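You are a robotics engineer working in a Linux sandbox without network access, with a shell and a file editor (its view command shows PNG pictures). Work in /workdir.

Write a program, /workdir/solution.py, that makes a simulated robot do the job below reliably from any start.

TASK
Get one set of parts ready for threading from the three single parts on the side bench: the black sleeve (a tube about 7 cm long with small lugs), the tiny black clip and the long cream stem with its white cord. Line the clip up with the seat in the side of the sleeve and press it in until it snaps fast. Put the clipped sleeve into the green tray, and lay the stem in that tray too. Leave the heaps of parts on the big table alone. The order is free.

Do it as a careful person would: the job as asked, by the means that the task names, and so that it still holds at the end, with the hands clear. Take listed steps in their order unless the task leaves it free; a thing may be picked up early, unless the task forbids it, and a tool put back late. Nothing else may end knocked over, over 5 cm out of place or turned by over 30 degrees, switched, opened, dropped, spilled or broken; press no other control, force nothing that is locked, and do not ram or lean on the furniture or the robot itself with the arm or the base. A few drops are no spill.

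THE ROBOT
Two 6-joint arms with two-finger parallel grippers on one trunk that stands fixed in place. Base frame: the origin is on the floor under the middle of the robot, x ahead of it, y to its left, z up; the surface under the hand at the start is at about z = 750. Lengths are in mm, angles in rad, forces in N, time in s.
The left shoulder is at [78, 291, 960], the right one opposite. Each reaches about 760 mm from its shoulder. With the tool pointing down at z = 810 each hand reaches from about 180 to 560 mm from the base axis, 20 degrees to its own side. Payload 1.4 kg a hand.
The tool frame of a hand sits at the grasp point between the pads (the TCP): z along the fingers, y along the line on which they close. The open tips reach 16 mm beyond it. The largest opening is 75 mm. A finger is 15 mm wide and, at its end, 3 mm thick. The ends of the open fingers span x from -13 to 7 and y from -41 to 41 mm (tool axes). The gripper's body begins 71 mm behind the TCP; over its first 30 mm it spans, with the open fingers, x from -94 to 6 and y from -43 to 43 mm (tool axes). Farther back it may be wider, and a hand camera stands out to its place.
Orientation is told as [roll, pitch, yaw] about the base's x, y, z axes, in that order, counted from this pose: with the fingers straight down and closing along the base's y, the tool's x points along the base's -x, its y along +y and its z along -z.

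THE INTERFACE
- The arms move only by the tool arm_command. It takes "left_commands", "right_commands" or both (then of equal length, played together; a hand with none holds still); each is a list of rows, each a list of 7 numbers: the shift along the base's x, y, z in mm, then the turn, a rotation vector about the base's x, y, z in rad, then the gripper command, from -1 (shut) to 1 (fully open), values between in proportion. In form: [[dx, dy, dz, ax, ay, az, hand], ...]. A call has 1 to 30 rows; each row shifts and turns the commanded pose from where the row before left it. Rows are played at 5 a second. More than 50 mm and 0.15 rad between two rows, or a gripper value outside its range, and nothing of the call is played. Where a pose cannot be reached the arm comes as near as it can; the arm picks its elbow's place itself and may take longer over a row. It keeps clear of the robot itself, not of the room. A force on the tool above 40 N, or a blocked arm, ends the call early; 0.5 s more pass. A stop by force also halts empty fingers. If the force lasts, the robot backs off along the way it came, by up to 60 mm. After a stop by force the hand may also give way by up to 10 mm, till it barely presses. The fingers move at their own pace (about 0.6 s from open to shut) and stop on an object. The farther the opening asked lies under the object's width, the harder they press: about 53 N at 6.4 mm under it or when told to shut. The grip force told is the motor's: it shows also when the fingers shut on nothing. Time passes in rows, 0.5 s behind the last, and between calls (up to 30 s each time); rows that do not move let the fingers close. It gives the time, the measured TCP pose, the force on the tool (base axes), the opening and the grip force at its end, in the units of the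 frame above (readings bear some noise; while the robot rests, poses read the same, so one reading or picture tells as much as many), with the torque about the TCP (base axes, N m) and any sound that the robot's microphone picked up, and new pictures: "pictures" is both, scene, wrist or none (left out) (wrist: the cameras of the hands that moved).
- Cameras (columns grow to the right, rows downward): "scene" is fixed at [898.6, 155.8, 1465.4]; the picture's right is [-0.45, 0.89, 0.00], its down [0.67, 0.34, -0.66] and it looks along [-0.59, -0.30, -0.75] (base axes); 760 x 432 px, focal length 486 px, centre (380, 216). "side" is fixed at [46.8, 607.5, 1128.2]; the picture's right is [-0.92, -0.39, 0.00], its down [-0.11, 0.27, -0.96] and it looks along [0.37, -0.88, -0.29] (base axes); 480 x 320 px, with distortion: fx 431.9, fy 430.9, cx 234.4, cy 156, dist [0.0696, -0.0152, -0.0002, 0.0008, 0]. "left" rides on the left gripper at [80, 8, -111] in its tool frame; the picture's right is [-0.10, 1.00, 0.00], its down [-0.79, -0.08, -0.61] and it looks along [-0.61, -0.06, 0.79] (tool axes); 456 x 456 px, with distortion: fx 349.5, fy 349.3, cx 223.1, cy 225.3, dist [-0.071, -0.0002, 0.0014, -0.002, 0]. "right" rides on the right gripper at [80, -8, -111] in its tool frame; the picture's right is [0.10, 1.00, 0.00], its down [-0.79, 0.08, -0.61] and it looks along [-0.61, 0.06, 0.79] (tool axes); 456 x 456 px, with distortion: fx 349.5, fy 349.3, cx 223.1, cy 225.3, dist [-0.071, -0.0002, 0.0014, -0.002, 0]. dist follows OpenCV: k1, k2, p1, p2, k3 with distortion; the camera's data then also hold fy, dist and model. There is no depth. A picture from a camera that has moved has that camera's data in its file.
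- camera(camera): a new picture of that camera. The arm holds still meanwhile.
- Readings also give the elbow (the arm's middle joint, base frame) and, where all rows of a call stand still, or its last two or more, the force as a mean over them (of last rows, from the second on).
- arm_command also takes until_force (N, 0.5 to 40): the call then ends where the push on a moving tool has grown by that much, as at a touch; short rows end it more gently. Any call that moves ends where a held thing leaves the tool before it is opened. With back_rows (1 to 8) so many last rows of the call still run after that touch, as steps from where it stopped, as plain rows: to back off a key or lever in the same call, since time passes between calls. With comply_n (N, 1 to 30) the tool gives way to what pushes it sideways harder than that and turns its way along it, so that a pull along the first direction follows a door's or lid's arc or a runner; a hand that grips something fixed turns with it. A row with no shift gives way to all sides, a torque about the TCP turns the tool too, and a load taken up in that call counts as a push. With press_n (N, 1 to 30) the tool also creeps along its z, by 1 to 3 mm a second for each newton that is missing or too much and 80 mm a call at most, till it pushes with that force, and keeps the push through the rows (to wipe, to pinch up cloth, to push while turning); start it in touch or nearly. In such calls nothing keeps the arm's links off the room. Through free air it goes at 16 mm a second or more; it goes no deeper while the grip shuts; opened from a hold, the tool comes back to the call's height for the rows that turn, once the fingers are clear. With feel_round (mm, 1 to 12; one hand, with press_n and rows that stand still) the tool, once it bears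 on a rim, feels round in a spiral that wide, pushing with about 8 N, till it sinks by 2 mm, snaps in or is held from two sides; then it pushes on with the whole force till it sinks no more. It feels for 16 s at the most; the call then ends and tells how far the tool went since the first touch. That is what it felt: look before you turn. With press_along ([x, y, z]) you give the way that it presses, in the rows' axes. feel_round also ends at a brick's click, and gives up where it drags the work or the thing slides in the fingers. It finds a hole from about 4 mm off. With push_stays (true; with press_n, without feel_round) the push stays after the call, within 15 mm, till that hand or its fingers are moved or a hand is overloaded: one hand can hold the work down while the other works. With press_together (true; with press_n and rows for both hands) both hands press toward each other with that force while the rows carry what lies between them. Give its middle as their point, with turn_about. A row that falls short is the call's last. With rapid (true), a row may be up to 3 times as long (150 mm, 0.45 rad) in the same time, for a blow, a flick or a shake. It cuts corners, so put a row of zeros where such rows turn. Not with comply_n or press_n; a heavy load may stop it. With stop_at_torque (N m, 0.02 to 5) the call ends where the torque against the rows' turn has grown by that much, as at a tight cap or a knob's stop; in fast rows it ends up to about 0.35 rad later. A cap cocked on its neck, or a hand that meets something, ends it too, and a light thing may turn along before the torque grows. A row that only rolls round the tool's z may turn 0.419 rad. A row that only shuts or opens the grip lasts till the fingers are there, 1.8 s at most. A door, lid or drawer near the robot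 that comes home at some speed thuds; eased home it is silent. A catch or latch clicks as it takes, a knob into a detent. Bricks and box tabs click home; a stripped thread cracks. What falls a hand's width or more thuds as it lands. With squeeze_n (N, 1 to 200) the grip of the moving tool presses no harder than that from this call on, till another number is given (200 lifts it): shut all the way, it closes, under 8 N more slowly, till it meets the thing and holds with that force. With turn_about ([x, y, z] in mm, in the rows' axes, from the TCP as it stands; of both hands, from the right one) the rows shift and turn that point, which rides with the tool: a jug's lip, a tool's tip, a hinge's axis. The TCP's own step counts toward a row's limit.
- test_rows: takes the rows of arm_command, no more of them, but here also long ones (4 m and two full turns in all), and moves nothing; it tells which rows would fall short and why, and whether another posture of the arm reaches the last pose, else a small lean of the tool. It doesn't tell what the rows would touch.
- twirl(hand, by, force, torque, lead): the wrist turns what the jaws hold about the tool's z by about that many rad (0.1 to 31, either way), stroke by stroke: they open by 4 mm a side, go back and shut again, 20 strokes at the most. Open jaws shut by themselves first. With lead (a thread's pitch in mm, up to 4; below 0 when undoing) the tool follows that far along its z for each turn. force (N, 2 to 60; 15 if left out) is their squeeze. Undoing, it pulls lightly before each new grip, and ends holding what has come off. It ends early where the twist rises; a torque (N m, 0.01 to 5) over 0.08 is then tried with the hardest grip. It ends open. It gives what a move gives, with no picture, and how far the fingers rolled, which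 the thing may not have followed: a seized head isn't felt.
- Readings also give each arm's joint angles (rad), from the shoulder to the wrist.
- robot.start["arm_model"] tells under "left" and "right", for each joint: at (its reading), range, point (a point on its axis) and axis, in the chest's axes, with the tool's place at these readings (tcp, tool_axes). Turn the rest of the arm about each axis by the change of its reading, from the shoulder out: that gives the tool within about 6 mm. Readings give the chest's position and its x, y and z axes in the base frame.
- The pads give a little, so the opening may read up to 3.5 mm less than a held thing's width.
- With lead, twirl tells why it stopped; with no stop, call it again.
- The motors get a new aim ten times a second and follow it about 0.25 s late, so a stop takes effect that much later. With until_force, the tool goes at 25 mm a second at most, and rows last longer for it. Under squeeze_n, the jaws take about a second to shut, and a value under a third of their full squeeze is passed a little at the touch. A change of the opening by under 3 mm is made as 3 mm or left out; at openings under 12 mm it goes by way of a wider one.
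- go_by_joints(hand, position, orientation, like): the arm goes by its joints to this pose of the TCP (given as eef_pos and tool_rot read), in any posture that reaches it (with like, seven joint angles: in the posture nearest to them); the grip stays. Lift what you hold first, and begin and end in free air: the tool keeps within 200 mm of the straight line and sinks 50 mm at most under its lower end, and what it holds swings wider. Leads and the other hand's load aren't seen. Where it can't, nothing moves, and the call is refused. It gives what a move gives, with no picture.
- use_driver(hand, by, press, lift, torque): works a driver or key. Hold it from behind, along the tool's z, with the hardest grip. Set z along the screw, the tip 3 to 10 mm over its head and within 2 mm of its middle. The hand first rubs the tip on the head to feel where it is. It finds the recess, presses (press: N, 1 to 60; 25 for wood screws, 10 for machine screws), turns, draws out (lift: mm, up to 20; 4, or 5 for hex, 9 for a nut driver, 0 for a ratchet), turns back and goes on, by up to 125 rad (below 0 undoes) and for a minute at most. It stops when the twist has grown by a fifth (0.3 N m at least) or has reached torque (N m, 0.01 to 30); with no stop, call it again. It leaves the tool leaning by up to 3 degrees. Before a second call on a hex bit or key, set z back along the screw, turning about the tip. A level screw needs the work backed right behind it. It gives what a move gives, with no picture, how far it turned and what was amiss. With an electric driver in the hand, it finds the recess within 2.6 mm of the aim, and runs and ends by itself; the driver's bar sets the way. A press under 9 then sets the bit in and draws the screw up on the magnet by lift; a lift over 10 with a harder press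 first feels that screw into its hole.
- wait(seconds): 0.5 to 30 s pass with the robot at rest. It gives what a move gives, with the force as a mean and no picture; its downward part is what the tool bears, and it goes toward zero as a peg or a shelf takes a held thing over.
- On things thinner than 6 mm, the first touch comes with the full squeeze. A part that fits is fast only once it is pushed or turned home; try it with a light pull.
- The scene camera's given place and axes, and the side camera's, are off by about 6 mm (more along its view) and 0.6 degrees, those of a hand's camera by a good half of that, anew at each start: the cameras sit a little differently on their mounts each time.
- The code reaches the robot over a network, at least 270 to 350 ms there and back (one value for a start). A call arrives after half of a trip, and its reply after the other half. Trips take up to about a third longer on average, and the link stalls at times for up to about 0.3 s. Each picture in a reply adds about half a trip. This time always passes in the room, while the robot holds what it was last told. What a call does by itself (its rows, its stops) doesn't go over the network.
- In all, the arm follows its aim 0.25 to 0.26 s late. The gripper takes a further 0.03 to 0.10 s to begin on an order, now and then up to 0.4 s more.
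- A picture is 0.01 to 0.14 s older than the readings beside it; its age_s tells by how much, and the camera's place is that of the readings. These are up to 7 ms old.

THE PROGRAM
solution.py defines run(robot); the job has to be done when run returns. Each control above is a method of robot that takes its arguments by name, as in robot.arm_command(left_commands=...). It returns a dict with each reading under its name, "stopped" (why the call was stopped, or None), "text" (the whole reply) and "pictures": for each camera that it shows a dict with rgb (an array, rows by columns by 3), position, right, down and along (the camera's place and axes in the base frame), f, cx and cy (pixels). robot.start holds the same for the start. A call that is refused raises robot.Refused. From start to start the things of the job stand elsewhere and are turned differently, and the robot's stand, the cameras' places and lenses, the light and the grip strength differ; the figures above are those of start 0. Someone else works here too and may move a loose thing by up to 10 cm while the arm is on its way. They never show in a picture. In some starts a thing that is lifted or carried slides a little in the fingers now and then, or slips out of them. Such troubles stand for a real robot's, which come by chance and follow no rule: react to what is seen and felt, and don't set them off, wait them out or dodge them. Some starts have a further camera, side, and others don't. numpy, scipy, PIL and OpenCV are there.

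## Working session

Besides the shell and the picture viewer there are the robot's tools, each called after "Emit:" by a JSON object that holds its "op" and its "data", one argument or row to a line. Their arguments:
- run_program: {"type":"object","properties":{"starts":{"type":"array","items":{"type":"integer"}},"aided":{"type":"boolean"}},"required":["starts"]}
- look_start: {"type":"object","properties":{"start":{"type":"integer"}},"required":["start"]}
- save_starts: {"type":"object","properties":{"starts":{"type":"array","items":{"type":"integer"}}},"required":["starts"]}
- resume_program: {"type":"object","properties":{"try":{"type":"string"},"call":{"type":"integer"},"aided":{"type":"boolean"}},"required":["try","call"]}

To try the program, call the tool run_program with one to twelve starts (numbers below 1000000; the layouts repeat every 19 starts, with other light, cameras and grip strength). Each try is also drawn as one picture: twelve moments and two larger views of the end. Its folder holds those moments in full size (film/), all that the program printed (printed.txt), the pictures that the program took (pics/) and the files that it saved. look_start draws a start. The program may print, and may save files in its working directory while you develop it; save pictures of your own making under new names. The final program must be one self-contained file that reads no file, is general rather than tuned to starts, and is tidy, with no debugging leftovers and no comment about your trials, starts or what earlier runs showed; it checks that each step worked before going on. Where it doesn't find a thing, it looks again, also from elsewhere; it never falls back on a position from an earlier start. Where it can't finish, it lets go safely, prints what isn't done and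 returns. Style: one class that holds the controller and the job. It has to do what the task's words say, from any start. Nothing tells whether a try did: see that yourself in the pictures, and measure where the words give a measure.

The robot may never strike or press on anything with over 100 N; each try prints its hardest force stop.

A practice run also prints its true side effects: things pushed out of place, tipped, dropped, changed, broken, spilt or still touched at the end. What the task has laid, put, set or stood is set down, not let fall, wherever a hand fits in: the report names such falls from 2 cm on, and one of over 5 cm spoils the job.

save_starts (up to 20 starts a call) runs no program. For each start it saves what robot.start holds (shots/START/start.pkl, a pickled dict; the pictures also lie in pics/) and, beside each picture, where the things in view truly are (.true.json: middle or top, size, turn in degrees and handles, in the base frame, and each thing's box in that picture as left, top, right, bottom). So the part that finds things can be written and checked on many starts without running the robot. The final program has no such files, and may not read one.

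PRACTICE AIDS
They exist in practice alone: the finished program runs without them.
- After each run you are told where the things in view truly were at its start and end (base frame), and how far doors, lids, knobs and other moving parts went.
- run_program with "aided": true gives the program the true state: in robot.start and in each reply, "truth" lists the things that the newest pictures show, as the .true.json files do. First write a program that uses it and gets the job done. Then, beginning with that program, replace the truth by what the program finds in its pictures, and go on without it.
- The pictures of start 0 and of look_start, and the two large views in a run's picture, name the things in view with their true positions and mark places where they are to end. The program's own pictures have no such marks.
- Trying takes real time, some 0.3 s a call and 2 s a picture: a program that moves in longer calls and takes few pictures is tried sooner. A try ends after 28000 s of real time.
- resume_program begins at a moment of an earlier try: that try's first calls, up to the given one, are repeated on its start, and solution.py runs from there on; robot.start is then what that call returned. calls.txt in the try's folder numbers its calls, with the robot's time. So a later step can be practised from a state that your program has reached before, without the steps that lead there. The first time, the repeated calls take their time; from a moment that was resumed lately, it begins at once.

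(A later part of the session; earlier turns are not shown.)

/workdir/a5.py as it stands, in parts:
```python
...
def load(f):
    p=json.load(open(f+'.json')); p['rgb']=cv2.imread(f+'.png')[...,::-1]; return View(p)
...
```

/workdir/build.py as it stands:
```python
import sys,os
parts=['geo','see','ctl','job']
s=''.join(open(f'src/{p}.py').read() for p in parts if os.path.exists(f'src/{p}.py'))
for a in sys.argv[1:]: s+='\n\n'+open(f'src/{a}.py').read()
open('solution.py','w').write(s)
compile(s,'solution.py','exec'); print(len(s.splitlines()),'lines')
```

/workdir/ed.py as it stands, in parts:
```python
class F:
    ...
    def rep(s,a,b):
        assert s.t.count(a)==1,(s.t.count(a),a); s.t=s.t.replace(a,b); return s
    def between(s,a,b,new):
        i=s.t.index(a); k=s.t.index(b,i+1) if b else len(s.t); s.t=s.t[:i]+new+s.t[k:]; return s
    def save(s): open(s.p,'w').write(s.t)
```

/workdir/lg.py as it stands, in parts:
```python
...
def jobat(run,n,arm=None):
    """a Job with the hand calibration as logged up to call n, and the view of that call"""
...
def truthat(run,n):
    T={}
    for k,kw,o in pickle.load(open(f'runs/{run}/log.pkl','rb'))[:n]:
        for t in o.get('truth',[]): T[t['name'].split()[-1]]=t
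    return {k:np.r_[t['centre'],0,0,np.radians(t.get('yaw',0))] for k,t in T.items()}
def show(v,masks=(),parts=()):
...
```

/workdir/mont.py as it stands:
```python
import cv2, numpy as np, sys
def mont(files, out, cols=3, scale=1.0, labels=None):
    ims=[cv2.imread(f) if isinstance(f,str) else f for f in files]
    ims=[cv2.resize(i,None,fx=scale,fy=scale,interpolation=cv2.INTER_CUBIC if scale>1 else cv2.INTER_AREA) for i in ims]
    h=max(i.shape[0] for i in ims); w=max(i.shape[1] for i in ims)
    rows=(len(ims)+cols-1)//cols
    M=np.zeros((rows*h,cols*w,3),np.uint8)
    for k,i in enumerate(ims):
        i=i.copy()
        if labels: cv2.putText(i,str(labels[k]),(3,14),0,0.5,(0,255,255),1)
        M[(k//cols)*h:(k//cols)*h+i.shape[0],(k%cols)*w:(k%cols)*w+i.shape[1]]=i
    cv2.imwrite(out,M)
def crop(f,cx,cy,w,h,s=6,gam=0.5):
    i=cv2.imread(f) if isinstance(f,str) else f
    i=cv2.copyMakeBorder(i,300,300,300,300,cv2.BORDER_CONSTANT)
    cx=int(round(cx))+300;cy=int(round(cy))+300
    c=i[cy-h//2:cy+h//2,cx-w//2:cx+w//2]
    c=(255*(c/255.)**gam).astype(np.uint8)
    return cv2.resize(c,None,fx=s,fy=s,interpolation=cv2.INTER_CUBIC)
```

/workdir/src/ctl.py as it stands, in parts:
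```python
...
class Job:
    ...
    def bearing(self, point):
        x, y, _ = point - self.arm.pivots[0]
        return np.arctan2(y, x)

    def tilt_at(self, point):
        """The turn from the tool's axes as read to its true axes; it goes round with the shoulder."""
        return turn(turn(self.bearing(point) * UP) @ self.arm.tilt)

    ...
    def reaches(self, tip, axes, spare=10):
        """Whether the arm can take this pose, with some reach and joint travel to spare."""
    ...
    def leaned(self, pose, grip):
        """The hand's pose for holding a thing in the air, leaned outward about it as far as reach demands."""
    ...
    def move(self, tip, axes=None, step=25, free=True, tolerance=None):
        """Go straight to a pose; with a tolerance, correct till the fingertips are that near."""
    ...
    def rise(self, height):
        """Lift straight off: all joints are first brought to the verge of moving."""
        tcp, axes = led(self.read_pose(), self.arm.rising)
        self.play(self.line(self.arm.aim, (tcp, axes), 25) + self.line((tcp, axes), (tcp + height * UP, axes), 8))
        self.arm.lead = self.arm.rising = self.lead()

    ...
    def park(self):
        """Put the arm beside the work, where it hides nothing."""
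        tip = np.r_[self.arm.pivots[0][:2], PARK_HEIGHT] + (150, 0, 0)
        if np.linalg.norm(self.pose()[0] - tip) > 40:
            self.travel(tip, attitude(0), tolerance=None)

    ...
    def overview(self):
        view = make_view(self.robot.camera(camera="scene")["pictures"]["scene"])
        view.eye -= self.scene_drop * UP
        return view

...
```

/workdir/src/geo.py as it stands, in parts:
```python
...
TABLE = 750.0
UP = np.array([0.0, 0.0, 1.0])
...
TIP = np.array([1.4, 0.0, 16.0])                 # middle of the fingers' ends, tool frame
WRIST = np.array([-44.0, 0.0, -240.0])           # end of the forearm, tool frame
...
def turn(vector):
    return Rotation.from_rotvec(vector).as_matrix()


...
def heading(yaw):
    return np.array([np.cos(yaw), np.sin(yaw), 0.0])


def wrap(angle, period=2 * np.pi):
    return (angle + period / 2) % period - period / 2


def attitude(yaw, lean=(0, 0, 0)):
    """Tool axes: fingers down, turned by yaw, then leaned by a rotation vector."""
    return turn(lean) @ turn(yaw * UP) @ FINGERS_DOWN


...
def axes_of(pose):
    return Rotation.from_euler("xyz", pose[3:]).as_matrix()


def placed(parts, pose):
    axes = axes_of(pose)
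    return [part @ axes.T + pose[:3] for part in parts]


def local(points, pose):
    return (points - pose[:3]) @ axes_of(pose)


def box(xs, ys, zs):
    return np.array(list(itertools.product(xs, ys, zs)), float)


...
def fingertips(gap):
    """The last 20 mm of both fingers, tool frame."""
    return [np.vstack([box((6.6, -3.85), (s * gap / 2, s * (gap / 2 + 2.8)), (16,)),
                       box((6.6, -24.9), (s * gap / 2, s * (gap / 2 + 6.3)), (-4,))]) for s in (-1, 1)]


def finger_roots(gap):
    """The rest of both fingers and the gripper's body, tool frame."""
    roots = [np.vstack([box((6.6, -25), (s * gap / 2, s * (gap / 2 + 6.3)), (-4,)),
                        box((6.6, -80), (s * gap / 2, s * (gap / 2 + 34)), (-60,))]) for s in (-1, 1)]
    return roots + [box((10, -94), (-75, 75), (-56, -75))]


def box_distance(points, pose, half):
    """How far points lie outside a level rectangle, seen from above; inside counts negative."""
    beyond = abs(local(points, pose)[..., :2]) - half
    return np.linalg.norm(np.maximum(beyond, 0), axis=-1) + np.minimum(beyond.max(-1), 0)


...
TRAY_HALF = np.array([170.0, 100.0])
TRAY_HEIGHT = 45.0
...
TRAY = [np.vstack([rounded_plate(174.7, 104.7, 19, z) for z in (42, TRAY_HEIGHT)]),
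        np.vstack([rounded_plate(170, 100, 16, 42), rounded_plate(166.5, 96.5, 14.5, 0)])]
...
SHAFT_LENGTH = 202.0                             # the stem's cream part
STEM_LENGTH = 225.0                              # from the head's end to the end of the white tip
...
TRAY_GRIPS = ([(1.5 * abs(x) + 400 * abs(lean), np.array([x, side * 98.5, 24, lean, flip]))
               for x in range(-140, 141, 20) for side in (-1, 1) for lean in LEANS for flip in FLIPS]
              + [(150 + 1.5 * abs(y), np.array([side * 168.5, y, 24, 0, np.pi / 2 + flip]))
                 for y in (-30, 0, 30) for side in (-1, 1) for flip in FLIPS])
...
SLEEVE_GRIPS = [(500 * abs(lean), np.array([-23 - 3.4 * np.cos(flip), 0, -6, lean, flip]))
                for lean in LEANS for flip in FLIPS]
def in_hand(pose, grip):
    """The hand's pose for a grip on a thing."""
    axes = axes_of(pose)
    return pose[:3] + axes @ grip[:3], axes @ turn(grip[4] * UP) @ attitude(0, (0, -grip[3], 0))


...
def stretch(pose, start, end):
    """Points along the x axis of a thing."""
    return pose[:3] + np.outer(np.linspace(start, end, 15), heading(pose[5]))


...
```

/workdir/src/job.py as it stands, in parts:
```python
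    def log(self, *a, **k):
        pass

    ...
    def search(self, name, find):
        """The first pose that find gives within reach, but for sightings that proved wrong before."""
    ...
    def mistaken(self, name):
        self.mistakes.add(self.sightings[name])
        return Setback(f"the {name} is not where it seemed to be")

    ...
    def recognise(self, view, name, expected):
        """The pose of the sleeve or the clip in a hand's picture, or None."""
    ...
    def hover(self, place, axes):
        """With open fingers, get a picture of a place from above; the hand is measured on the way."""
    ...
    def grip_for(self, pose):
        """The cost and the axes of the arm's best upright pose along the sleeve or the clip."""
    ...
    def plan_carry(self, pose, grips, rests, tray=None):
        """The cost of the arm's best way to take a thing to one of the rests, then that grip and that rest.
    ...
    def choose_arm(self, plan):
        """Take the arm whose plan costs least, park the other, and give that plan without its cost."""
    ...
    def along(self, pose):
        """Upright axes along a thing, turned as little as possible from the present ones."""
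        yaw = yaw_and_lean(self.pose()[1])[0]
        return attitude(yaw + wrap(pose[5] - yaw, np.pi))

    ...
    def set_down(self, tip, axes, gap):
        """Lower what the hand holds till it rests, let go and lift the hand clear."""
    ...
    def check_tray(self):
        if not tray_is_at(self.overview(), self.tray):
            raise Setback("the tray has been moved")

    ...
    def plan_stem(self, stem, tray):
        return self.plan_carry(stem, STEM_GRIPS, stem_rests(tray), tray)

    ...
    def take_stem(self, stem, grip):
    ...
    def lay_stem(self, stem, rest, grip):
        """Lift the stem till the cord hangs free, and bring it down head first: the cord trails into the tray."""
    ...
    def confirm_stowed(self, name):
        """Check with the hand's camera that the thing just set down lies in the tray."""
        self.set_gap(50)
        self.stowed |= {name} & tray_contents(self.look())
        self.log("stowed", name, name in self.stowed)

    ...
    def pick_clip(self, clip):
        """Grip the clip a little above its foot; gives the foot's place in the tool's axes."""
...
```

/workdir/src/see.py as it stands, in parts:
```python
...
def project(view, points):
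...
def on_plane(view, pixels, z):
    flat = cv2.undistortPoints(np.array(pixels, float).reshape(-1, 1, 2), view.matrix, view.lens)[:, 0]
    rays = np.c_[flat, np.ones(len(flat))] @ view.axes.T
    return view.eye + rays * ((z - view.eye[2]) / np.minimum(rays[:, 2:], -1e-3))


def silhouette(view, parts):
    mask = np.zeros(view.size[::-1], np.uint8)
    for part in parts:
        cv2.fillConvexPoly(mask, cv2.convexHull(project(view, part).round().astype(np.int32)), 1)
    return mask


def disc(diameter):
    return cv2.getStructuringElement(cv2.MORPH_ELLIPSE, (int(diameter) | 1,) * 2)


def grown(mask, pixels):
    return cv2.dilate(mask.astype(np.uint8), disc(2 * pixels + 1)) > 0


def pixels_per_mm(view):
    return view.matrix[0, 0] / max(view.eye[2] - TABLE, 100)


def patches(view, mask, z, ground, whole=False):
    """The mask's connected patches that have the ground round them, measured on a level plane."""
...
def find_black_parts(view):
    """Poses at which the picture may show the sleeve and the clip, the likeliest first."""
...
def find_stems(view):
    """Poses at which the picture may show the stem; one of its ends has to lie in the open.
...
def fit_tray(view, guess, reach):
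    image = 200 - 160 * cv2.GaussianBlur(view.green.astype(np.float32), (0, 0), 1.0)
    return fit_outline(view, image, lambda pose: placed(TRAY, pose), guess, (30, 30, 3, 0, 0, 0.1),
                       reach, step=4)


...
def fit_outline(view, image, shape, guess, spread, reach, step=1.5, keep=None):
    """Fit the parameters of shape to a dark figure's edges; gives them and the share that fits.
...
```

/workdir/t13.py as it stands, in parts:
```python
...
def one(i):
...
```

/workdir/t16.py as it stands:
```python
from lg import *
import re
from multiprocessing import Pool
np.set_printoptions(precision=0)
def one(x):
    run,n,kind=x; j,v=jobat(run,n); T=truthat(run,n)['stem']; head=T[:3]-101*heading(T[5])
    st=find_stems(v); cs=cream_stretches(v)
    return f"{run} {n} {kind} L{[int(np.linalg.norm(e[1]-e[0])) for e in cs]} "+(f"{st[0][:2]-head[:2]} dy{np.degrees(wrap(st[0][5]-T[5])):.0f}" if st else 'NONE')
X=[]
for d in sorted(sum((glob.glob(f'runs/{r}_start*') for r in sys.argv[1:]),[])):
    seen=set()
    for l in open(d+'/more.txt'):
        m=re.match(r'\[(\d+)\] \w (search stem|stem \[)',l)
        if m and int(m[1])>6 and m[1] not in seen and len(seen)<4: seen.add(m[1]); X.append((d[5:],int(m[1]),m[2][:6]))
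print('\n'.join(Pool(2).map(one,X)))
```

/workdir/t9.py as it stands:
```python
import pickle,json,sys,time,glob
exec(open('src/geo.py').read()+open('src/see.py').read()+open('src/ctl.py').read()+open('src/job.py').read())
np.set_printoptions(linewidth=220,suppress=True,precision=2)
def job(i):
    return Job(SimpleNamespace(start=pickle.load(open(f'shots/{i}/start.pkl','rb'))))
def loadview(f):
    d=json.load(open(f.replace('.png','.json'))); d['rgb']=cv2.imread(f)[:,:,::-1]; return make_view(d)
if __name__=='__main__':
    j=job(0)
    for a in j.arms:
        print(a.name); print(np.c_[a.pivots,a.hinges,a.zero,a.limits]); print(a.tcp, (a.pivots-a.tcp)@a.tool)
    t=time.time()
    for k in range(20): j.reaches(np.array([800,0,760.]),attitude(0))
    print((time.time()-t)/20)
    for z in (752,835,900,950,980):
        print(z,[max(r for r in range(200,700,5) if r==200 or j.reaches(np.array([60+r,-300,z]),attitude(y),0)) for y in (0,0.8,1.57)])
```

```bash
cd /workdir && cat > q4.py <<'E'
from lg import *
import re,sys
np.set_printoptions(precision=0,suppress=True)
for d in sorted(glob.glob(f'runs/{sys.argv[1]}_start*')):
    run=d[5:]; s=open(d+'/more.txt').read(); m=re.search(r'\[(\d+)\] \w clasp stem',s)
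    if not m: continue
    n0=int(m[1]); log=pickle.load(open(d+'/log.pkl','rb')); print(run,re.findall('stem plan (.*)',s)[-1])
    out=[]
    for n in range(n0+3,n0+12):
        T={t['name'].split()[-1]:t for t in log[n-1][2].get('truth',[])}
        if 'cord' not in T: continue
        tr=truthat(run,n)['tray']; tr[2]=750
        out.append(f"{local(np.array(T['cord']['centre']),tr)}")
    print('   ',' '.join(out))
print(T['cord'])
E
python3 q4.py 041
```

```text
041_start10 [50.  0. -3.  0.  0.] [ 485.9 -362.6  756.     0.     0.     1.6]
    [-254.  168.   97.] [ 40.  67. 187.] [ 57.  52. 189.] [  0. -47.  71.] [ -7. -83.  22.] [  3. -82.  10.] [  7. -85.   9.] [  8. -84.   5.] [  8. -84.   5.]
041_start100 [50.  0. -3.  0.  0.] [ 534.3 -341.4  756.     0.     0.     1.6]
    [-291.  143.   84.] [ 25.  74. 184.] [ 68.  64. 188.] [  2. -30.  61.] [ -4. -62.  16.] [  2. -62.   9.] [  5. -65.   5.] [  5. -64.   6.] [  5. -64.   6.]
041_start12 [50.   0.  -3.   0.2  0. ] [ 534.9 -267.9  756.     0.     0.     1.6]
    [-235.  170.   90.] [ 70.  60. 189.] [ 73.  69. 189.] [ 23. -37.  75.] [ 18. -77.  19.] [ 25. -77.  12.] [ 29. -80.   7.] [ 29. -80.   5.] [ 29. -80.   5.]
041_start134 [50.  0. -3.  0.  0.] [ 513.6 -344.3  756.     0.     0.     1.6]
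    [-251.  163.   95.] [ 85.  81. 197.] [ 62.  91. 192.] [ 28. -17.  76.] [ 16. -54.  20.] [ 25. -53.  11.] [ 27. -57.   8.] [ 28. -58.   6.] [ 28. -58.   6.]
041_start143 [50.  0. -3.  0.  0.] [ 414.  -208.4  756.     0.     0.     4.7]
    [-167.  149.   85.] [ 59. -80. 196.] [ 66. -82. 195.] [ 4.  8. 71.] [-21.  42.  20.] [-30.  29.  10.] [-32.  32.   7.] [-40.  43.   5.] [-40.  43.   5.]
041_start16 [170.    0.   -3.    0.5   3.1] [665.5 283.7 756.    0.    0.    3.2]
    [-381.    9.   94.] [ -2.  60. 182.] [-45.  54. 178.] [ 15. -35.  63.] [117. -88.  24.] [117. -90.  21.] [114. -91.  19.] [113. -88.  20.] [113. -88.  20.]
041_start17 [170.    0.   -3.    0.5   3.1] [660.5 276.2 756.    0.    0.    3.2]
    [-379.   26.   96.] [-36.  77. 212.] [-60.  68. 211.] [  4. -29.  80.] [ 25. -66.  21.] [ 35. -60.  14.] [ 37. -59.   7.] [ 37. -61.   9.] [ 38. -61.   6.]
041_start3 [50.   0.  -3.   0.3  0. ] [ 447.9 -326.4  756.     0.     0.     1.6]
    [-211.  167.   87.] [ 40.  64. 195.] [ 34.  55. 194.] [ -3. -45.  67.] [ -8. -78.  17.] [ -4. -78.  10.] [ -1. -81.   7.] [  0. -82.   6.] [  0. -82.   6.]
041_start5 [50.  0. -3.  0.  0.] [ 472.2 -376.6  756.     0.     0.     1.6]
    [-236.  161.   97.] [ 37.  48. 188.] [ 37.  49. 188.] [  1. -56.  71.] [ -1. -91.  19.] [ -26. -133.   14.] [ -28. -135.   11.] [ -27. -136.    9.] [ -27. -136.    9.]
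041_start9 [50.  0. -3.  0.  0.] [ 518.5 -231.   756.     0.     0.     4.7]
    [-235.  170.   98.] [ 45. -59. 194.] [ 18. -50. 195.] [-5. 47. 76.] [-30.  85.  22.] [-47.  72.  12.] [-47.  74.   9.] [-48.  75.   6.] [-48.  75.   6.]
{'name': "stem's tied cord", 'centre': [505.0, -250.0, 756.0], 'corners': [[493.0, -194.0, 755.0], [464.0, -223.0, 755.0], [536.0, -296.0, 755.0], [579.0, -287.0, 755.0]], 'top_z': 760.0}
```

```bash
cd /workdir && python3 - <<'E'
import pickle,glob
log=pickle.load(open('/workdir/runs/041_start101/log.pkl','rb'))
for n,(k,kw,o) in enumerate(log[61:71],62):
    T={t['name'].split()[-1]:t for t in o.get('truth',[])}
    print(n,k,o.get('clock'),o.get('right_eef_pos'),o.get('right_finger_gap'),o.get('right_finger_force'),o.get('right_force'),[(x,T[x]['centre'],T[x].get('yaw'),T[x].get('tilt')) for x in('tray',) if x in T])
E
grep -l "held thing" runs/*/more.txt; grep -h -c MOVED runs/041*/more.txt | tr '\n' ' '; ls runs | sed 's/_.*//' | uniq -c | tail -8
```

```text
62 arm_command 92.8 [406.8, -282.6, 819.0] 44.4 0.1 [2.4, -0.6, 0.6] [('tray', [503.0, -279.0, 772.0], 3.0, 0)]
63 arm_command 94.5 [407.7, -283.2, 788.5] 44.4 0.0 [0.9, 0.4, 2.2] [('tray', [503.0, -279.0, 772.0], 3.0, 0)]
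64 arm_command 96.3 [406.3, -282.9, 785.8] 2.6 55.0 [-0.1, 0.5, 1.6] [('tray', [502.0, -279.0, 772.0], 3.0, 0)]
65 arm_command 98.1 [397.5, -281.4, 795.0] 2.6 54.7 [-0.4, 0.1, -4.2] [('tray', [492.0, -279.0, 777.0], 3.0, 2)]
66 arm_command 99.6 [400.9, -282.6, 803.8] 2.6 54.7 [-1.6, -0.1, -3.6] [('tray', [495.0, -281.0, 786.0], 3.0, 2)]
67 arm_command 100.8 [405.6, -283.1, 807.2] 2.6 55.4 [1.2, -0.9, -6.0] [('tray', [500.0, -282.0, 791.0], 3.0, 1)]
68 arm_command 103.9 [361.0, -341.1, 816.3] 0.0 38.3 [-0.2, -0.1, 0.2] [('tray', [465.0, -320.0, 772.0], 3.0, 0)]
69 arm_command 105.8 [361.1, -340.9, 816.3] 30.0 0.0 [-0.8, -0.8, -0.1] [('tray', [465.0, -320.0, 772.0], 3.0, 0)]
70 arm_command 107.2 [372.8, -340.3, 869.2] 30.0 0.1 [3.7, -2.0, -2.1] [('tray', [465.0, -320.0, 772.0], 3.0, 0)]
71 arm_command 110.9 [215.3, -300.1, 956.1] 30.0 0.1 [3.2, -0.5, 1.5] [('tray', [465.0, -320.0, 772.0], 3.0, 0)]
runs/037_start6/more.txt
runs/041_start101/more.txt
4 1 0 0 0 0 0 0 0 0 0 0       3 031
      3 032
      3 033
      1 034
      6 035
      1 036
     12 037
     12 041
```

```bash
cd /workdir && cp -r src old/src_041 && cat ed.py && python3 - <<'E'
from ed import F
g=F('geo')
g.rep('''def rounded_plate(''','''def rod(start, end, radius):
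    directions = np.array([d / np.linalg.norm(d) for d in box(*[(-1, 0, 1)] * 3) if d.any()])
    return np.vstack([start + radius * directions, end + radius * directions])


def rounded_plate(''')
g.save()
s=F('see')
s.rep('''    open_ground = view.bright > np.percentile(view.bright, 75) - 0.9
    open_ground &= ~grown(silhouette(view, view.hidden) | view.green, 2)
''','''    lit = cv2.morphologyEx(view.bright, cv2.MORPH_CLOSE, disc(22 * pixels_per_mm(view)))
    open_ground = (lit > np.percentile(view.bright, 75) - 0.9) & ~grown(silhouette(view, view.hidden) | view.green, 2)
''')
s.between('def find_trays(view):','def tray_is_at','''def fit_tray(view, patch, guesses):
    """Fit the tray to a green patch, from the guess that covers it best; gives the pose in a list, if it fits."""
    shown = silhouette(view, view.hidden) == 0

    def overlap(pose):
        covered = silhouette(view, placed(TRAY, pose)) > 0
        return np.count_nonzero(covered & patch & shown) / max(np.count_nonzero((covered | patch) & shown), 1)

    image = 200 - 160 * cv2.GaussianBlur(view.green.astype(np.float32), (0, 0), 1.0)
    pose, share = fit_outline(view, image, lambda pose: placed(TRAY, pose), max(guesses, key=overlap),
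                              (8, 8, 3, 0, 0, 0.1), 25, step=4)
    return [pose] if share > 0.3 and overlap(pose) > 0.65 else []


def find_trays(view):
    """The pose of the tray in a list, if the picture shows at least one end of it."""
    mask = cv2.morphologyEx(view.green.astype(np.uint8), cv2.MORPH_OPEN, disc(5))
    _, labels, stats, _ = cv2.connectedComponentsWithStats(mask)
    trays = []
    for k in 1 + np.argsort(-stats[1:, cv2.CC_STAT_AREA])[:2]:
        points, guesses = on_plane(view, np.argwhere(labels == k)[::7, ::-1], TABLE + TRAY_HEIGHT)[:, :2], []
        for yaw in np.arange(0, np.pi, np.pi / 24):
            axes = turn(yaw * UP)[:2, :2]
            low, high = (points @ axes).min(0) + TRAY_HALF + 5, (points @ axes).max(0) - TRAY_HALF - 5
            guesses += [np.r_[axes @ middle, TABLE + 2, 0, 0, yaw] for middle in itertools.product(*zip(low, high))]
        trays = trays or fit_tray(view, labels == k, guesses)
    return trays


def refit_tray(view, tray):
    """The tray's pose as a hand's picture of its nearest walls shows it, in a list."""
    shifts = sorted(box(*[range(-36, 37, 9)] * 2, (0,)) @ axes_of(tray).T, key=np.linalg.norm)
    return fit_tray(view, view.green, [tray + np.r_[shift, 0, 0, 0] for shift in shifts])


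''')
s.rep('''def clutter(view):
    """Where the picture shows something other than wood or the tray, the thin white cord included."""
    blue = view.rgb[..., 2]
    thin = cv2.morphologyEx(blue, cv2.MORPH_TOPHAT, disc(7)) > 0.17 * blue
    return grown((thin | ~view.wood) & ~grown(view.green, 3), 4)
''','''def thin_and_white(view):
    blue = view.rgb[..., 2]
    return cv2.morphologyEx(blue, cv2.MORPH_TOPHAT, disc(7)) > 0.17 * blue


def clutter(view):
    """Where the picture shows something other than wood or the tray, the thin white cord included."""
    return grown((thin_and_white(view) | ~view.wood) & ~grown(view.green, 3), 4)


def cord_hangs_out(view, tray):
    """Whether the picture shows a thin white line that runs from the tray out over the wood."""
    mask = thin_and_white(view) & ~grown(silhouette(view, view.hidden + placed(TRAY, tray)), 3)
    return any(patch.length > 35 and box_distance(patch.points, tray, TRAY_HALF).max() < 220
               and box_distance(patch.points, tray, TRAY_HALF).min() < 70
               for patch in patches(view, grown(mask, 1), TABLE, view.wood))
''')
s.save()
c=F('ctl')
c.rep('''        view.eye -= self.scene_drop * UP
        return view
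''','''        view.eye -= self.scene_drop * UP
        for arm in self.arms:
            with self.using(arm):
                (tip, axes), elbow = self.pose(), self.reading("elbow")
                wrist, body, camera = (np.array([WRIST, BODY, CAMERA]) - TIP) @ axes.T + tip
                view.hidden += self.hand_parts() + [rod(arm.pivots[1], elbow, 70), rod(elbow, wrist, 70),
                                                    rod(wrist, body, 75), rod(body, camera, 30)]
        return view
''')
c.rep('''    def look(self):''','''    def hand_parts(self):
        (tip, axes), gap = self.pose(), self.reading("finger_gap")
        return [(part - TIP) @ axes.T + tip for part in fingertips(gap) + finger_roots(gap)]

    def look(self):''')
c.rep('''        tilt, (tip, axes), gap = self.tilt_at(tcp), self.pose(), float(self.reading("finger_gap"))
        view.eye, view.axes = tcp + tilt @ (view.eye - tcp), tilt @ view.axes
        view.hidden = [(part - TIP) @ axes.T + tip for part in fingertips(gap) + finger_roots(gap)]
''','''        tilt = self.tilt_at(tcp)
        view.eye, view.axes, view.hidden = tcp + tilt @ (view.eye - tcp), tilt @ view.axes, self.hand_parts()
''')
c.rep('''    def overview(self):
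''','''    def overview(self):
        """A picture from the scene camera, with both arms marked as hiding."""
''')
c.rep('''    def reading(self, name):''','''    @contextlib.contextmanager
    def using(self, arm):
        """Work with this arm for a while, then go on with the present one."""
        present, self.arm = self.arm, arm
        yield
        self.arm = present

    def reading(self, name):''')
c.save()
g=F('geo'); g.rep('''CAMERA = np''','''BODY = np.array([-44.0, 0.0, -125.0])            # middle of the gripper's body, tool frame
CAMERA = np'''); g.save()
E
python3 build.py dev x6; cat t9.py | head -30; cat t13.py
```

```text
class F:
    def __init__(s,n): s.p=f'/workdir/src/{n}.py'; s.t=open(s.p).read()
    def rep(s,a,b):
        assert s.t.count(a)==1,(s.t.count(a),a); s.t=s.t.replace(a,b); return s
    def between(s,a,b,new):
        i=s.t.index(a); k=s.t.index(b,i+1) if b else len(s.t); s.t=s.t[:i]+new+s.t[k:]; return s
    def save(s): open(s.p,'w').write(s.t)
1397 lines
import pickle,json,sys,time,glob
exec(open('src/geo.py').read()+open('src/see.py').read()+open('src/ctl.py').read()+open('src/job.py').read())
np.set_printoptions(linewidth=220,suppress=True,precision=2)
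def job(i):
    return Job(SimpleNamespace(start=pickle.load(open(f'shots/{i}/start.pkl','rb'))))
def loadview(f):
    d=json.load(open(f.replace('.png','.json'))); d['rgb']=cv2.imread(f)[:,:,::-1]; return make_view(d)
if __name__=='__main__':
    j=job(0)
    for a in j.arms:
        print(a.name); print(np.c_[a.pivots,a.hinges,a.zero,a.limits]); print(a.tcp, (a.pivots-a.tcp)@a.tool)
    t=time.time()
    for k in range(20): j.reaches(np.array([800,0,760.]),attitude(0))
    print((time.time()-t)/20)
    for z in (752,835,900,950,980):
        print(z,[max(r for r in range(200,700,5) if r==200 or j.reaches(np.array([60+r,-300,z]),attitude(y),0)) for y in (0,0.8,1.57)])
from lg import *
from t1 import truths
from multiprocessing import Pool
np.set_printoptions(precision=0)
def one(i):
    s=pickle.load(open(f'shots/{i}/start.pkl','rb')); T=truths(i); v=make_view(s['pictures']['scene'])
    near=lambda p:min(np.linalg.norm(p[:2]-(60,y)) for y in(-300,300))<750 and p[0]>190
    out=f'{i:3d}'; bad=''
    tr=find_trays(v)
    if tr: out+=f" tray{tr[0][:3]-np.r_[T['tray']['centre'][:2],750]}"; bad+=str(tray_contents(v) or '')
    else: bad+=' NOTRAY'
    if 'stem' in T:
        head=np.array(T['stem']['centre'])-101*heading(np.radians(T['stem']['yaw'])); st=[e for e in find_stems(v) if near(e)]
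        if st:
            e=st[0]; out+=f" stem{(e[:2]-head[:2])} dy{np.degrees(wrap(e[5]-np.radians(T['stem']['yaw']))):.0f} h{[round(float(h),2) for h in getattr(v,'dbg',[])]} n{len(st)}"
            if np.linalg.norm(e[:3]-head)>45: bad+=' STEM'
        else: bad+=' NOSTEM'
    b=find_black_parts(v)
    for n in ('sleeve','clip'):
        c=[p for p in b[n] if near(p)]
        if n not in T: out+=f' {n}?'; continue
        if c:
            d=c[0][:2]-T[n]['centre'][:2]; out+=f' {n}{d} n{len(c)}'
            if np.linalg.norm(d)>45: bad+=' '+n.upper()
        else: bad+=' NO'+n.upper()
    return out+'  '+bad, bad
if __name__=='__main__':
    ids=sorted(int(d.split('/')[1]) for d in glob.glob('shots/*'))
    R=Pool(2).map(one,ids)
    for o,b in R:
        if b or len(sys.argv)>1: print(o)
    print(sum(bool(b) for o,b in R),'bad of',len(R))
```

```bash
cd /workdir && python3 - <<'E'
from ed import F
g=F('geo')
g.rep('''def box(xs''','''def carried(pose, old, new):
    """The pose that lies to a level thing at new as this one lies to it at old."""
    x, y, _ = new[:3] + axes_of(new) @ local(pose[:3], old)
    return np.r_[x, y, pose[2:5], pose[5] + new[5] - old[5]]


def box(xs''')
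g.save()
c=F('ctl')
c.rep('''class Job:''','''class OutOfReach(Setback):
    """The arm fell short; its next plan leaves more reach to spare."""


class Job:''')
c.rep("grip=1.0, lead=","grip=1.0, caution=0.0, lead=")
c.rep("tip + spare * heading(self.bearing(tip))","tip + (spare + arm.caution) * heading(self.bearing(tip))")
c.rep('''                raise Setback(f"the {arm.name} arm stopped: {self.state['stopped'] or 'out of reach'}")
''','''                if self.state["stopped"]:
                    raise Setback(self.state["stopped"])
                raise OutOfReach(f"the {arm.name} arm fell short")
''')
c.rep('raise Setback("the arm cannot lift so high")','raise OutOfReach("the arm cannot lift so high")')
c.save()
j=F('job')
j.rep("pose[0] > 170]","pose[0] > 190]")
j.between('    def mistaken(self, name):','    def search_part','''    @contextlib.contextmanager
    def verifying(self, name):
        """Go after the last sighting of a thing; it counts as a mistake unless that works out."""
        self.mistakes.add(self.sightings[name])
        yield
        self.mistakes.remove(self.sightings[name])

''')
j.rep('''        pose = self.recognise(self.hover(guess, axes), name, guess)
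        if pose is None:
            raise self.mistaken(name)
        return pose
''','''        with self.verifying(name):
            pose = self.recognise(self.hover(guess, axes), name, guess)
            if pose is None:
                raise Setback(f"the {name} is not where it seemed to be")
        return pose
''')
j.between('    def choose_arm(self, plan):','    def along(','''    def choose_arm(self, cost):
        """Take the arm for which the cost is least, and park the other."""
        costs = [cost() for self.arm in self.arms]
        best = int(np.argmin(costs))
        if np.isinf(costs[best]):
            self.set_caution(-5)
            raise Setback("neither arm can reach")
        self.arm = self.arms[1 - best]
        self.park()
        self.arm = self.arms[best]

    def set_caution(self, caution):
        for arm in self.arms:
            arm.caution = caution

''')
j.rep('''        cost, grip, rest = min(plans, key=lambda plan: plan[0], default=(np.inf, None, None))
        return cost, (grip, rest)
''','''        return Plan(*min(plans, key=lambda plan: plan[0], default=(np.inf, None, None)))
''')
j.rep('''        """The cost of the arm's best way to take a thing to one of the rests, then that grip and that rest.
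''','''        """The arm's best way to take a thing to one of the rests.
''')
j.between('        grip, goal = self.choose_arm(lambda: self.plan_carry(self.tray','        tip, axes = in_hand(seen, grip)','''        self.choose_arm(lambda: self.plan_carry(self.tray, TRAY_GRIPS, goals).cost)
        _, grip, goal = self.plan_carry(self.tray, TRAY_GRIPS, goals)
        view = self.hover(*in_hand(self.tray, grip))
        self.check_tray()
        seen = refit_tray(view, self.tray)
        if seen is None:
            raise Setback("the hand does not see the tray's wall")
        self.log("tray", grip, seen - self.tray, goal - self.tray)
        seen[2] = TABLE
''')
j.rep("self.plan_stem(stem, goal)[0] for","self.plan_stem(stem, goal).cost for")
j.rep("np.isinf(self.plan_stem(stem, self.tray)[0])","np.isinf(self.plan_stem(stem, self.tray).cost)")
j.between('''        for _ in range(3):
            grip, rest = self.choose_arm(lambda: self.plan_stem''','    def take_stem','''        self.choose_arm(lambda: self.plan_stem(stem, self.tray).cost)
        axes = attitude(stem[5] + self.plan_stem(stem, self.tray).grip[4])
        with self.verifying("stem"):
            stems = find_stems(self.hover(max(stretch(stem, 15, 200), key=lambda point: point @ axes[:, 0]), axes))
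            self.log("stem", *stems)
            if not stems:
                raise Setback("the stem is not where it seemed to be")
        stem = stems[0]
        if box_distance(stretch(stem, 0, SHAFT_LENGTH), refit_tray(self.view_by_hand, self.tray), TRAY_HALF).min() < 0:
            pass
        _, grip, rest = self.plan_stem(stem, self.tray)
        if grip is None:
            raise OutOfReach("the stem is out of reach")
        self.log("stem plan", grip, rest)
        self.take_stem(stem, grip)
        self.lay_stem(stem, rest, grip)

''')
j.rep('''        if box_distance(stretch(stem, 0, SHAFT_LENGTH), refit_tray(self.view_by_hand, self.tray), TRAY_HALF).min() < 0:
            pass
''','')
j.between('        low = rest + np.r_[12','    def confirm_stowed','''        ahead = np.r_[12 * heading(rest[5]), 0, 0, 0]
        low = raised(rest + ahead, 55)
        self.rise(25)
        for height in (60, 190):
            self.move(*self.leaned(raised(stem, height), grip), step=20)
        for tries_left in (2, 1, 0):
            self.move(*self.leaned(entry, grip), step=20)
            self.check_tray()
            self.move(*self.leaned(0.4 * entry + 0.6 * low, grip), step=15)
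            self.move(*in_hand(low, grip), step=12, tolerance=8)
            place = self.place_by_walls(rest, grip)
            self.move(*in_hand(raised(place + ahead, 20), grip), step=10)
            if not (tries_left and cord_hangs_out(self.overview(), self.tray)):
                break
            self.log("cord out")
            self.move(*in_hand(low, grip), step=12)
        self.stem_in_tray = local(stretch(rest, -10, STEM_LENGTH + 10), self.tray)
        self.set_down(*in_hand(place, grip), 26)
        self.confirm_stowed("stem")

    def place_by_walls(self, rest, grip):
        """With a thing held over its rest, set that right by where the hand sees the tray's walls."""
        seen = refit_tray(self.look(), self.tray)
        self.log("walls", None if seen is None else carried(rest, self.tray, seen) - rest)
        places = [] if seen is None else np.linspace(carried(rest, self.tray, seen), rest, 4)
        return next((place for place in places if self.reaches(*in_hand(raised(place, 20), grip), 5)), rest)

''')
j.rep('''                raise Setback(f"the {name} is out of reach")''','''                raise OutOfReach(f"the {name} is out of reach")''')
j.rep("(max(self.grip_for(sleeve)[0], self.grip_for(clip)[0]), None))","max(self.grip_for(sleeve)[0], self.grip_for(clip)[0]))")
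j.rep('''        foot = self.pick_clip(clip)
''','''        if np.isinf(self.grip_for(sleeve)[0]):
            raise OutOfReach("the sleeve is out of reach")
        foot = self.pick_clip(clip)
''')
j.rep("(self.plan_carry(sleeve, SLEEVE_GRIPS, rests, self.tray)[0], None))","self.plan_carry(sleeve, SLEEVE_GRIPS, rests, self.tray).cost)")
j.rep('''        grip, rest = self.plan_carry(sleeve, SLEEVE_GRIPS, rests, self.tray)[1]
        if grip is None:
            raise Setback("the sleeve''','''        _, grip, rest = self.plan_carry(sleeve, SLEEVE_GRIPS, rests, self.tray)
        if grip is None:
            raise OutOfReach("the sleeve''')
j.rep('''        self.set_down(tip, axes, 32)''','''        place = self.place_by_walls(rest, grip)
        self.move(*in_hand(raised(place, 55), grip), step=12)
        self.set_down(*in_hand(place, grip), 32)''')
j.rep('''        if not self.view.hidden:
''','''        if self.sightings["tray"].outlook == 0:
''')
j.rep("self.sightings[name] = (name, number, *np.round(pose[:2] / 20))","self.sightings[name] = Sighting(name, number, *np.round(pose[:2] / 20))")
j.rep('''                steps[0]()
            except (Setback, self.robot.Refused) as setback:
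                print(f"Setback: {setback}.")
''','''                steps[0]()
                self.set_caution(0)
            except (Setback, self.robot.Refused) as setback:
                print(f"Setback: {setback}.")
                self.arm.caution += 15 * isinstance(setback, OutOfReach)
''')
j.save()
c=F('ctl')
c.rep('''class Setback(Exception):''','''Plan = collections.namedtuple("Plan", "cost grip rest")
Sighting = collections.namedtuple("Sighting", "name outlook x y")


class Setback(Exception):''')
c.save()
g=F('geo')
g.rep('''def carried(''','''def raised(pose, height):
    return pose + (0, 0, height, 0, 0, 0)


def carried(''')
g.save()
s=F('see')
s.rep("gives the pose in a list, if it fits.","gives its pose or None.")
s.rep("return [pose] if share > 0.3 and overlap(pose) > 0.65 else []","return pose if share > 0.3 and overlap(pose) > 0.65 else None")
s.rep('''    trays = []
    for k in''','''    for k in''')
s.rep('''        trays = trays or fit_tray(view, labels == k, guesses)
    return trays
''','''        if (pose := fit_tray(view, labels == k, guesses)) is not None:
            return [pose]
    return []
''')
s.rep("of its nearest walls shows it, in a list.","of its nearest walls shows it, or None.")
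s.save()
E
python3 build.py dev x6; cat > q5.py <<'E'
# refit_tray / cord_hangs_out / scene finders on run pictures
from lg import *
import re,sys
np.set_printoptions(precision=0,suppress=True)
ims=[];LL=[]
for d in sorted(sum((glob.glob(f'runs/{r}_start*') for r in sys.argv[1:]),[])):
    run=d[5:]; L=open(d+'/more.txt').read().split('\n'); log=pickle.load(open(d+'/log.pkl','rb'))
    def vec(l,k=-1): return np.array(re.findall(r'\[([^\[\]]*)\]',l)[1:][k].split(),float)
    out=[]
    for l in L:
        m=re.match(r'\[(\d+)\] (\w) (.*)',l)
        if not m: continue
        n=int(m[1]); t=m[3]
        if t.startswith('search tray'):
            tray=vec(l); tray[2]=750
            if t.split()[2]=='0':
                j,v=jobat(run,n); f=find_trays(v)
                if not f: out.append(f'NOTRAY{n}'); continue
                tray[5]=tray[5]+wrap(f[0][5]-tray[5],np.pi)
                v.eye=v.eye-(f[0][2]-750)*UP; f=find_trays(v)
                if f and cord_hangs_out(v,f[0]): out.append(f'cord{n}')
        if t.startswith(('tray [','stowed')):
            k=n-1 if t.startswith('tray') else n
            if log[k-1][0]!='camera': continue
            j,v=jobat(run,k); s=refit_tray(v,tray); T=truthat(run,k)['tray']
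            out.append(f"{t[:9]}{n}:"+('NONE' if s is None else f"{(s-tray)[:2]}{np.degrees(s[5]-tray[5]):.0f}/{(s-T)[:2]}"))
            if s is None or np.linalg.norm((s-T)[:2])>25: ims.append(show(v,[v.green],[placed(TRAY,tray)]+([] if s is None else [placed(TRAY,s)]))); LL.append(f'{run} {n}')
    print(run[4:],' '.join(out))
if ims: mont(ims[:12],'v/a.png',4,0.7,LL[:12])
E
python3 q5.py 041
```

```text
1446 lines
start10 cord3 cord16 tray [ 0.20:[  8. -18.]-1/[  0. -16.] cord39 stowed st75:[10.  0.]1/[3. 1.] stowed sl184:[ 9. 22.]0/[ 1. 23.]
start100 cord3 tray [ 0.13:[10. 27.]-0/[ 3. 26.] cord31 stowed st60:[ 9. 34.]-1/[ 0. 37.] tray [ 0.68:[ 11. -37.]-1/[  3. -35.] stowed sl242:[ 14. -13.]0/[  8. -13.]
start101 tray [ 0.13:[-1. -0.]-2/[-4.  1.] tray [ 0.59:[ 2. 18.]0/[ 1. 21.] tray [ 0.168:[-3. -0.]-0/[-2.  3.] stowed sl323:[ 1. -1.]1/[-2. -0.]
start12 cord3 tray [ 0.13:[-13.  -1.]-1/[-0.  1.] cord32 stowed st67:[ -9. -36.]-1/[  4. -35.] tray [ 0.81:[-12.  17.]-1/[ 0. 19.] tray [ 0.89:[-12.   8.]-1/[ 0. 10.] cord108 cord181 stowed sl209:[-11. -11.]1/[-0. -9.]
start134 cord3 tray [ 0.14:[-11.  -0.]-0/[ 0. 14.] cord30 stowed st68:[-18. -27.]-0/[-2. -7.] tray [ 0.82:[-19.  -0.]0/[-1. 21.] stowed sl259:[-16.  36.]-0/[ 5. 59.]
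start143 tray [ 0.17:[-5. -9.]0/[-4. -3.] cord36 stowed st71:[-23. -35.]-7/[ -6. -58.] tray [ 0.84:[  1. -18.]-0/[ -5. -19.] stowed sl210:[2. 0.]-1/[-4.  1.]
start16 cord3 tray [-1613:[-14. -24.]-1/[ -3. -13.] stowed st65:[ -0. -16.]-1/[ 1. -4.] cord68 tray [-1672:[-12. -21.]-1/[-1. -9.] stowed sl189:[  2. -24.]-0/[ 10. -10.]
start17 cord3 tray [-1613:[14.  8.]-0/[2. 6.] stowed st67:[16.  4.]-1/[1. 4.] tray [-1675:[17. 11.]-1/[ 1. 13.] stowed sl203:[18. 14.]-2/[7. 7.]
start3 cord3 tray [ 0.13:[ 8. 18.]-0/[ 3. 11.] cord32 stowed st67:[11. 35.]-1/[ 3. 25.] tray [ 0.81:[ 13. -35.]-1/[  3. -45.] stowed sl194:[ 12. -20.]-4/[ -2. -23.]
start5 cord3 tray [ 0.13:[ 8. -9.]-2/[  5. -22.] cord34 stowed st71:[11. 35.]-1/[ 6. 23.] tray [ 0.85:[10. 18.]-0/[4. 5.]
start6 tray [ 0.13:[-2. -9.]-1/[-4. -6.] tray [ 0.59:[1. 9.]0/[-3. 12.] cord78 cord94 cord109 cord126 cord145 cord163 tray [ 0.172:[  5. -36.]1/[  0. -35.] stowed sl295:[-3. -6.]2/[-4.  0.]
start9 cord3 tray [ 0.13:[ 4. 21.]1/[ 0. 21.] cord35 stowed st66:[12. -1.]1/[ 2. -1.] tray [ 0.74:[ 4. 39.]0/[-0. 40.] stowed sl187:[  7. -37.]-0/[  2. -35.]
```

```bash
cd /workdir && python3 - <<'E'
from ed import F
s=F('see')
s.rep('''    pose, share = fit_outline(view, image, lambda pose: placed(TRAY, pose), max(guesses, key=overlap),
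                              (8, 8, 3, 0, 0, 0.1), 25, step=4)
''','''    overlaps = np.array([overlap(guess) for guess in guesses])
    guess = guesses[np.argmax(overlaps > overlaps.max() - 0.012)]
    pose, share = fit_outline(view, image, lambda pose: placed(TRAY, pose), guess, (8, 8, 3, 0, 0, 0.1), 25, step=4)
''')
s.rep("from the guess that covers it best;","from the first of the guesses that cover it best;")
s.save()
E
python3 q5.py 041 | sed 's/cord[0-9]* //g'; cat > q1.py <<'E'
from lg import *
ims=[]
for run,n in(('041_start12',108),('041_start16',68),('041_start100',89),('041_start134',3)):
    j,v=jobat(run,n); f=find_trays(v); v.eye=v.eye-(f[0][2]-750)*UP; f=find_trays(v)
    mask = thin_and_white(v) & ~grown(silhouette(v, v.hidden + placed(TRAY, f[0])), 3)
    im=show(v,[mask,silhouette(v,v.hidden)])
    for p in find_black_parts(v)['clip']:
        cv2.circle(im,tuple(project(v,p[:3])[0].round().astype(int).tolist()),9,(0,255,0),1)
    ims.append(im)
mont(ims,'v/b.png',2,1.0)
E
python3 q1.py
```

```text
start10 tray [ 0.20:[8. 0.]-1/[-0.  2.] stowed st75:[10.  0.]1/[3. 1.] stowed sl184:[10. 11.]0/[ 2. 13.]
start100 tray [ 0.13:[10.  0.]-0/[ 3. -1.] stowed st60:[ 9. -0.]-1/[1. 2.] tray [ 0.68:[11.  9.]-0/[ 3. 11.] stowed sl242:[ 10. -11.]0/[  3. -11.]
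start101 tray [ 0.13:[-1. -0.]-2/[-4.  1.] tray [ 0.59:[3. 0.]0/[2. 3.] tray [ 0.168:[-3. -0.]-0/[-2.  3.] stowed sl323:[ 1. -1.]1/[-2. -0.]
start12 tray [ 0.13:[-13.  -1.]-1/[-0.  1.] stowed st67:[ -9. -19.]-1/[  3. -17.] tray [ 0.81:[-12.   8.]-1/[0. 9.] tray [ 0.89:[-12.   8.]-1/[ 0. 10.] stowed sl209:[-11. -11.]1/[-0. -9.]
start134 tray [ 0.14:[-11.  -0.]-0/[ 0. 14.] stowed st68:[-17.   2.]1/[-0. 22.] tray [ 0.82:[-19.  -0.]0/[-1. 21.] stowed sl259:[-16.   0.]-0/[ 5. 23.]
start143 tray [ 0.17:[-5. -0.]0/[-4.  6.] stowed st71:[-20.   1.]-7/[ -3. -22.] tray [ 0.84:[ 2. -9.]-0/[ -4. -10.] stowed sl210:[2. 0.]-1/[-4.  1.]
start16 tray [-1613:[-14. -24.]-1/[ -3. -13.] stowed st65:[ -1. -16.]-1/[-0. -4.] tray [-1672:[-12. -21.]-1/[-1. -9.] stowed sl189:NONE
start17 tray [-1613:[14.  7.]-0/[3. 5.] stowed st67:[17.  4.]-1/[2. 4.] tray [-1675:[17. 10.]-1/[ 1. 12.] stowed sl203:[18. 14.]-2/[7. 7.]
start3 tray [ 0.13:[9. 9.]-0/[3. 2.] stowed st67:NONE tray [ 0.81:[ 12. -26.]-1/[  3. -36.] stowed sl194:[ 12. -20.]-4/[ -2. -23.]
start5 tray [ 0.13:[8. 0.]-2/[  5. -13.] stowed st71:[11. -0.]-1/[  7. -12.] tray [ 0.85:[11.  0.]-0/[  5. -13.]
start6 tray [ 0.13:[-2. -0.]-1/[-5.  3.] tray [ 0.59:[ 1. -0.]0/[-3.  3.] tray [ 0.172:[2. 9.]1/[-2. 10.] stowed sl295:[-3. -6.]2/[-4.  0.]
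start9 tray [ 0.13:[5. 7.]1/[1. 8.] stowed st66:[12. -1.]1/[ 2. -1.] tray [ 0.74:[ 6. -7.]0/[ 1. -5.] stowed sl187:[  5. -20.]-0/[  1. -18.]
```

View /workdir/v/b.png

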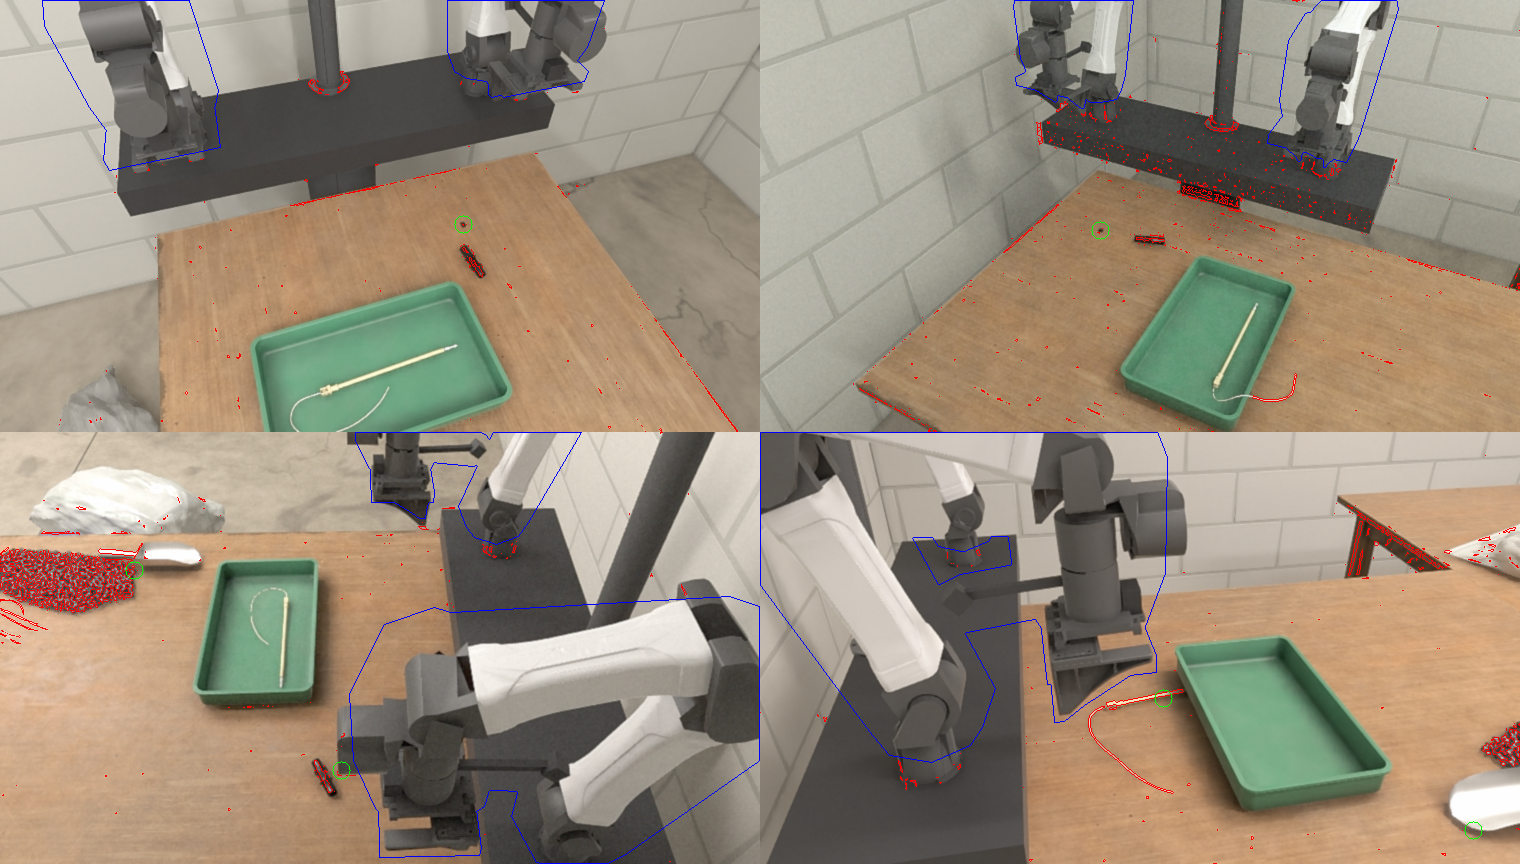

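```bash
cd /workdir && python3 - <<'E'
from ed import F
s=F('see')
s.rep('''    mask = thin_and_white(view) & ~grown(silhouette(view, view.hidden + placed(TRAY, tray)), 3)
''','''    dark = view.bright < np.percentile(view.bright, 75) - 0.9
    mask = thin_and_white(view) & ~grown(silhouette(view, view.hidden + placed(TRAY, tray)) | dark, 3)
''')
s.save()
c=F('ctl')
c.rep('''                wrist, body, camera = (np.array([WRIST, BODY, CAMERA]) - TIP) @ axes.T + tip
                view.hidden += self.hand_parts() + [rod(arm.pivots[1], elbow, 70), rod(elbow, wrist, 70),
                                                    rod(wrist, body, 75), rod(body, camera, 30)]
''','''                wrist, motor, body, camera = (np.array([WRIST, MOTOR, BODY, CAMERA]) - TIP) @ axes.T + tip
                view.hidden += self.hand_parts() + [
                    rod(arm.pivots[1], elbow, 60), rod(elbow, wrist, 60), rod(wrist, motor, 65),
                    rod(wrist, body, 70), rod(body, camera, 30)]
''')
c.save()
g=F('geo'); g.rep('''BODY = np''','''MOTOR = np.array([-115.0, 0.0, -235.0])          # the wrist's motor, tool frame
BODY = np'''); g.save()
E
python3 build.py dev x6; python3 q5.py 041 | grep -o -E "^start[0-9]*|cord[0-9]*" | tr '\n' ' '; python3 t13.py; python3 t16.py 041 | tail -5; cp -r src old/src_042
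```

```text
1450 lines
start10 cord3 cord16 cord39 start100 cord31 start101 cord31 cord45 cord185 cord259 start12 cord3 cord32 start134 cord3 cord30 start143 cord36 start16 cord3 cord68 start17 cord3 start3 cord3 cord32 start5 cord3 cord34 start6 cord78 cord94 cord109 cord126 cord145 cord163 start9 cord3 cord35   7 tray[ -5. -10.   2.] stem[ -7. -14.] dy-2 h[] n1 sleeve[ 2. -8.] n1 clip[-2. -9.] n1  {'sleeve'}
105 tray[-4.  9.  5.] stem[-11.   7.] dy0 h[] n1 sleeve[-6. 12.] n1   NOCLIP
2 bad of 79
041_start6 48 search L[141] [ -2. -36.] dy-0
041_start6 81 search L[139] [ -1. -37.] dy-0
041_start6 104 search L[200] [-10.   9.] dy0
041_start9 36 search L[104, 74] [-11.   4.] dy-1
041_start9 39 stem [ L[174] [5. 2.] dy1
```

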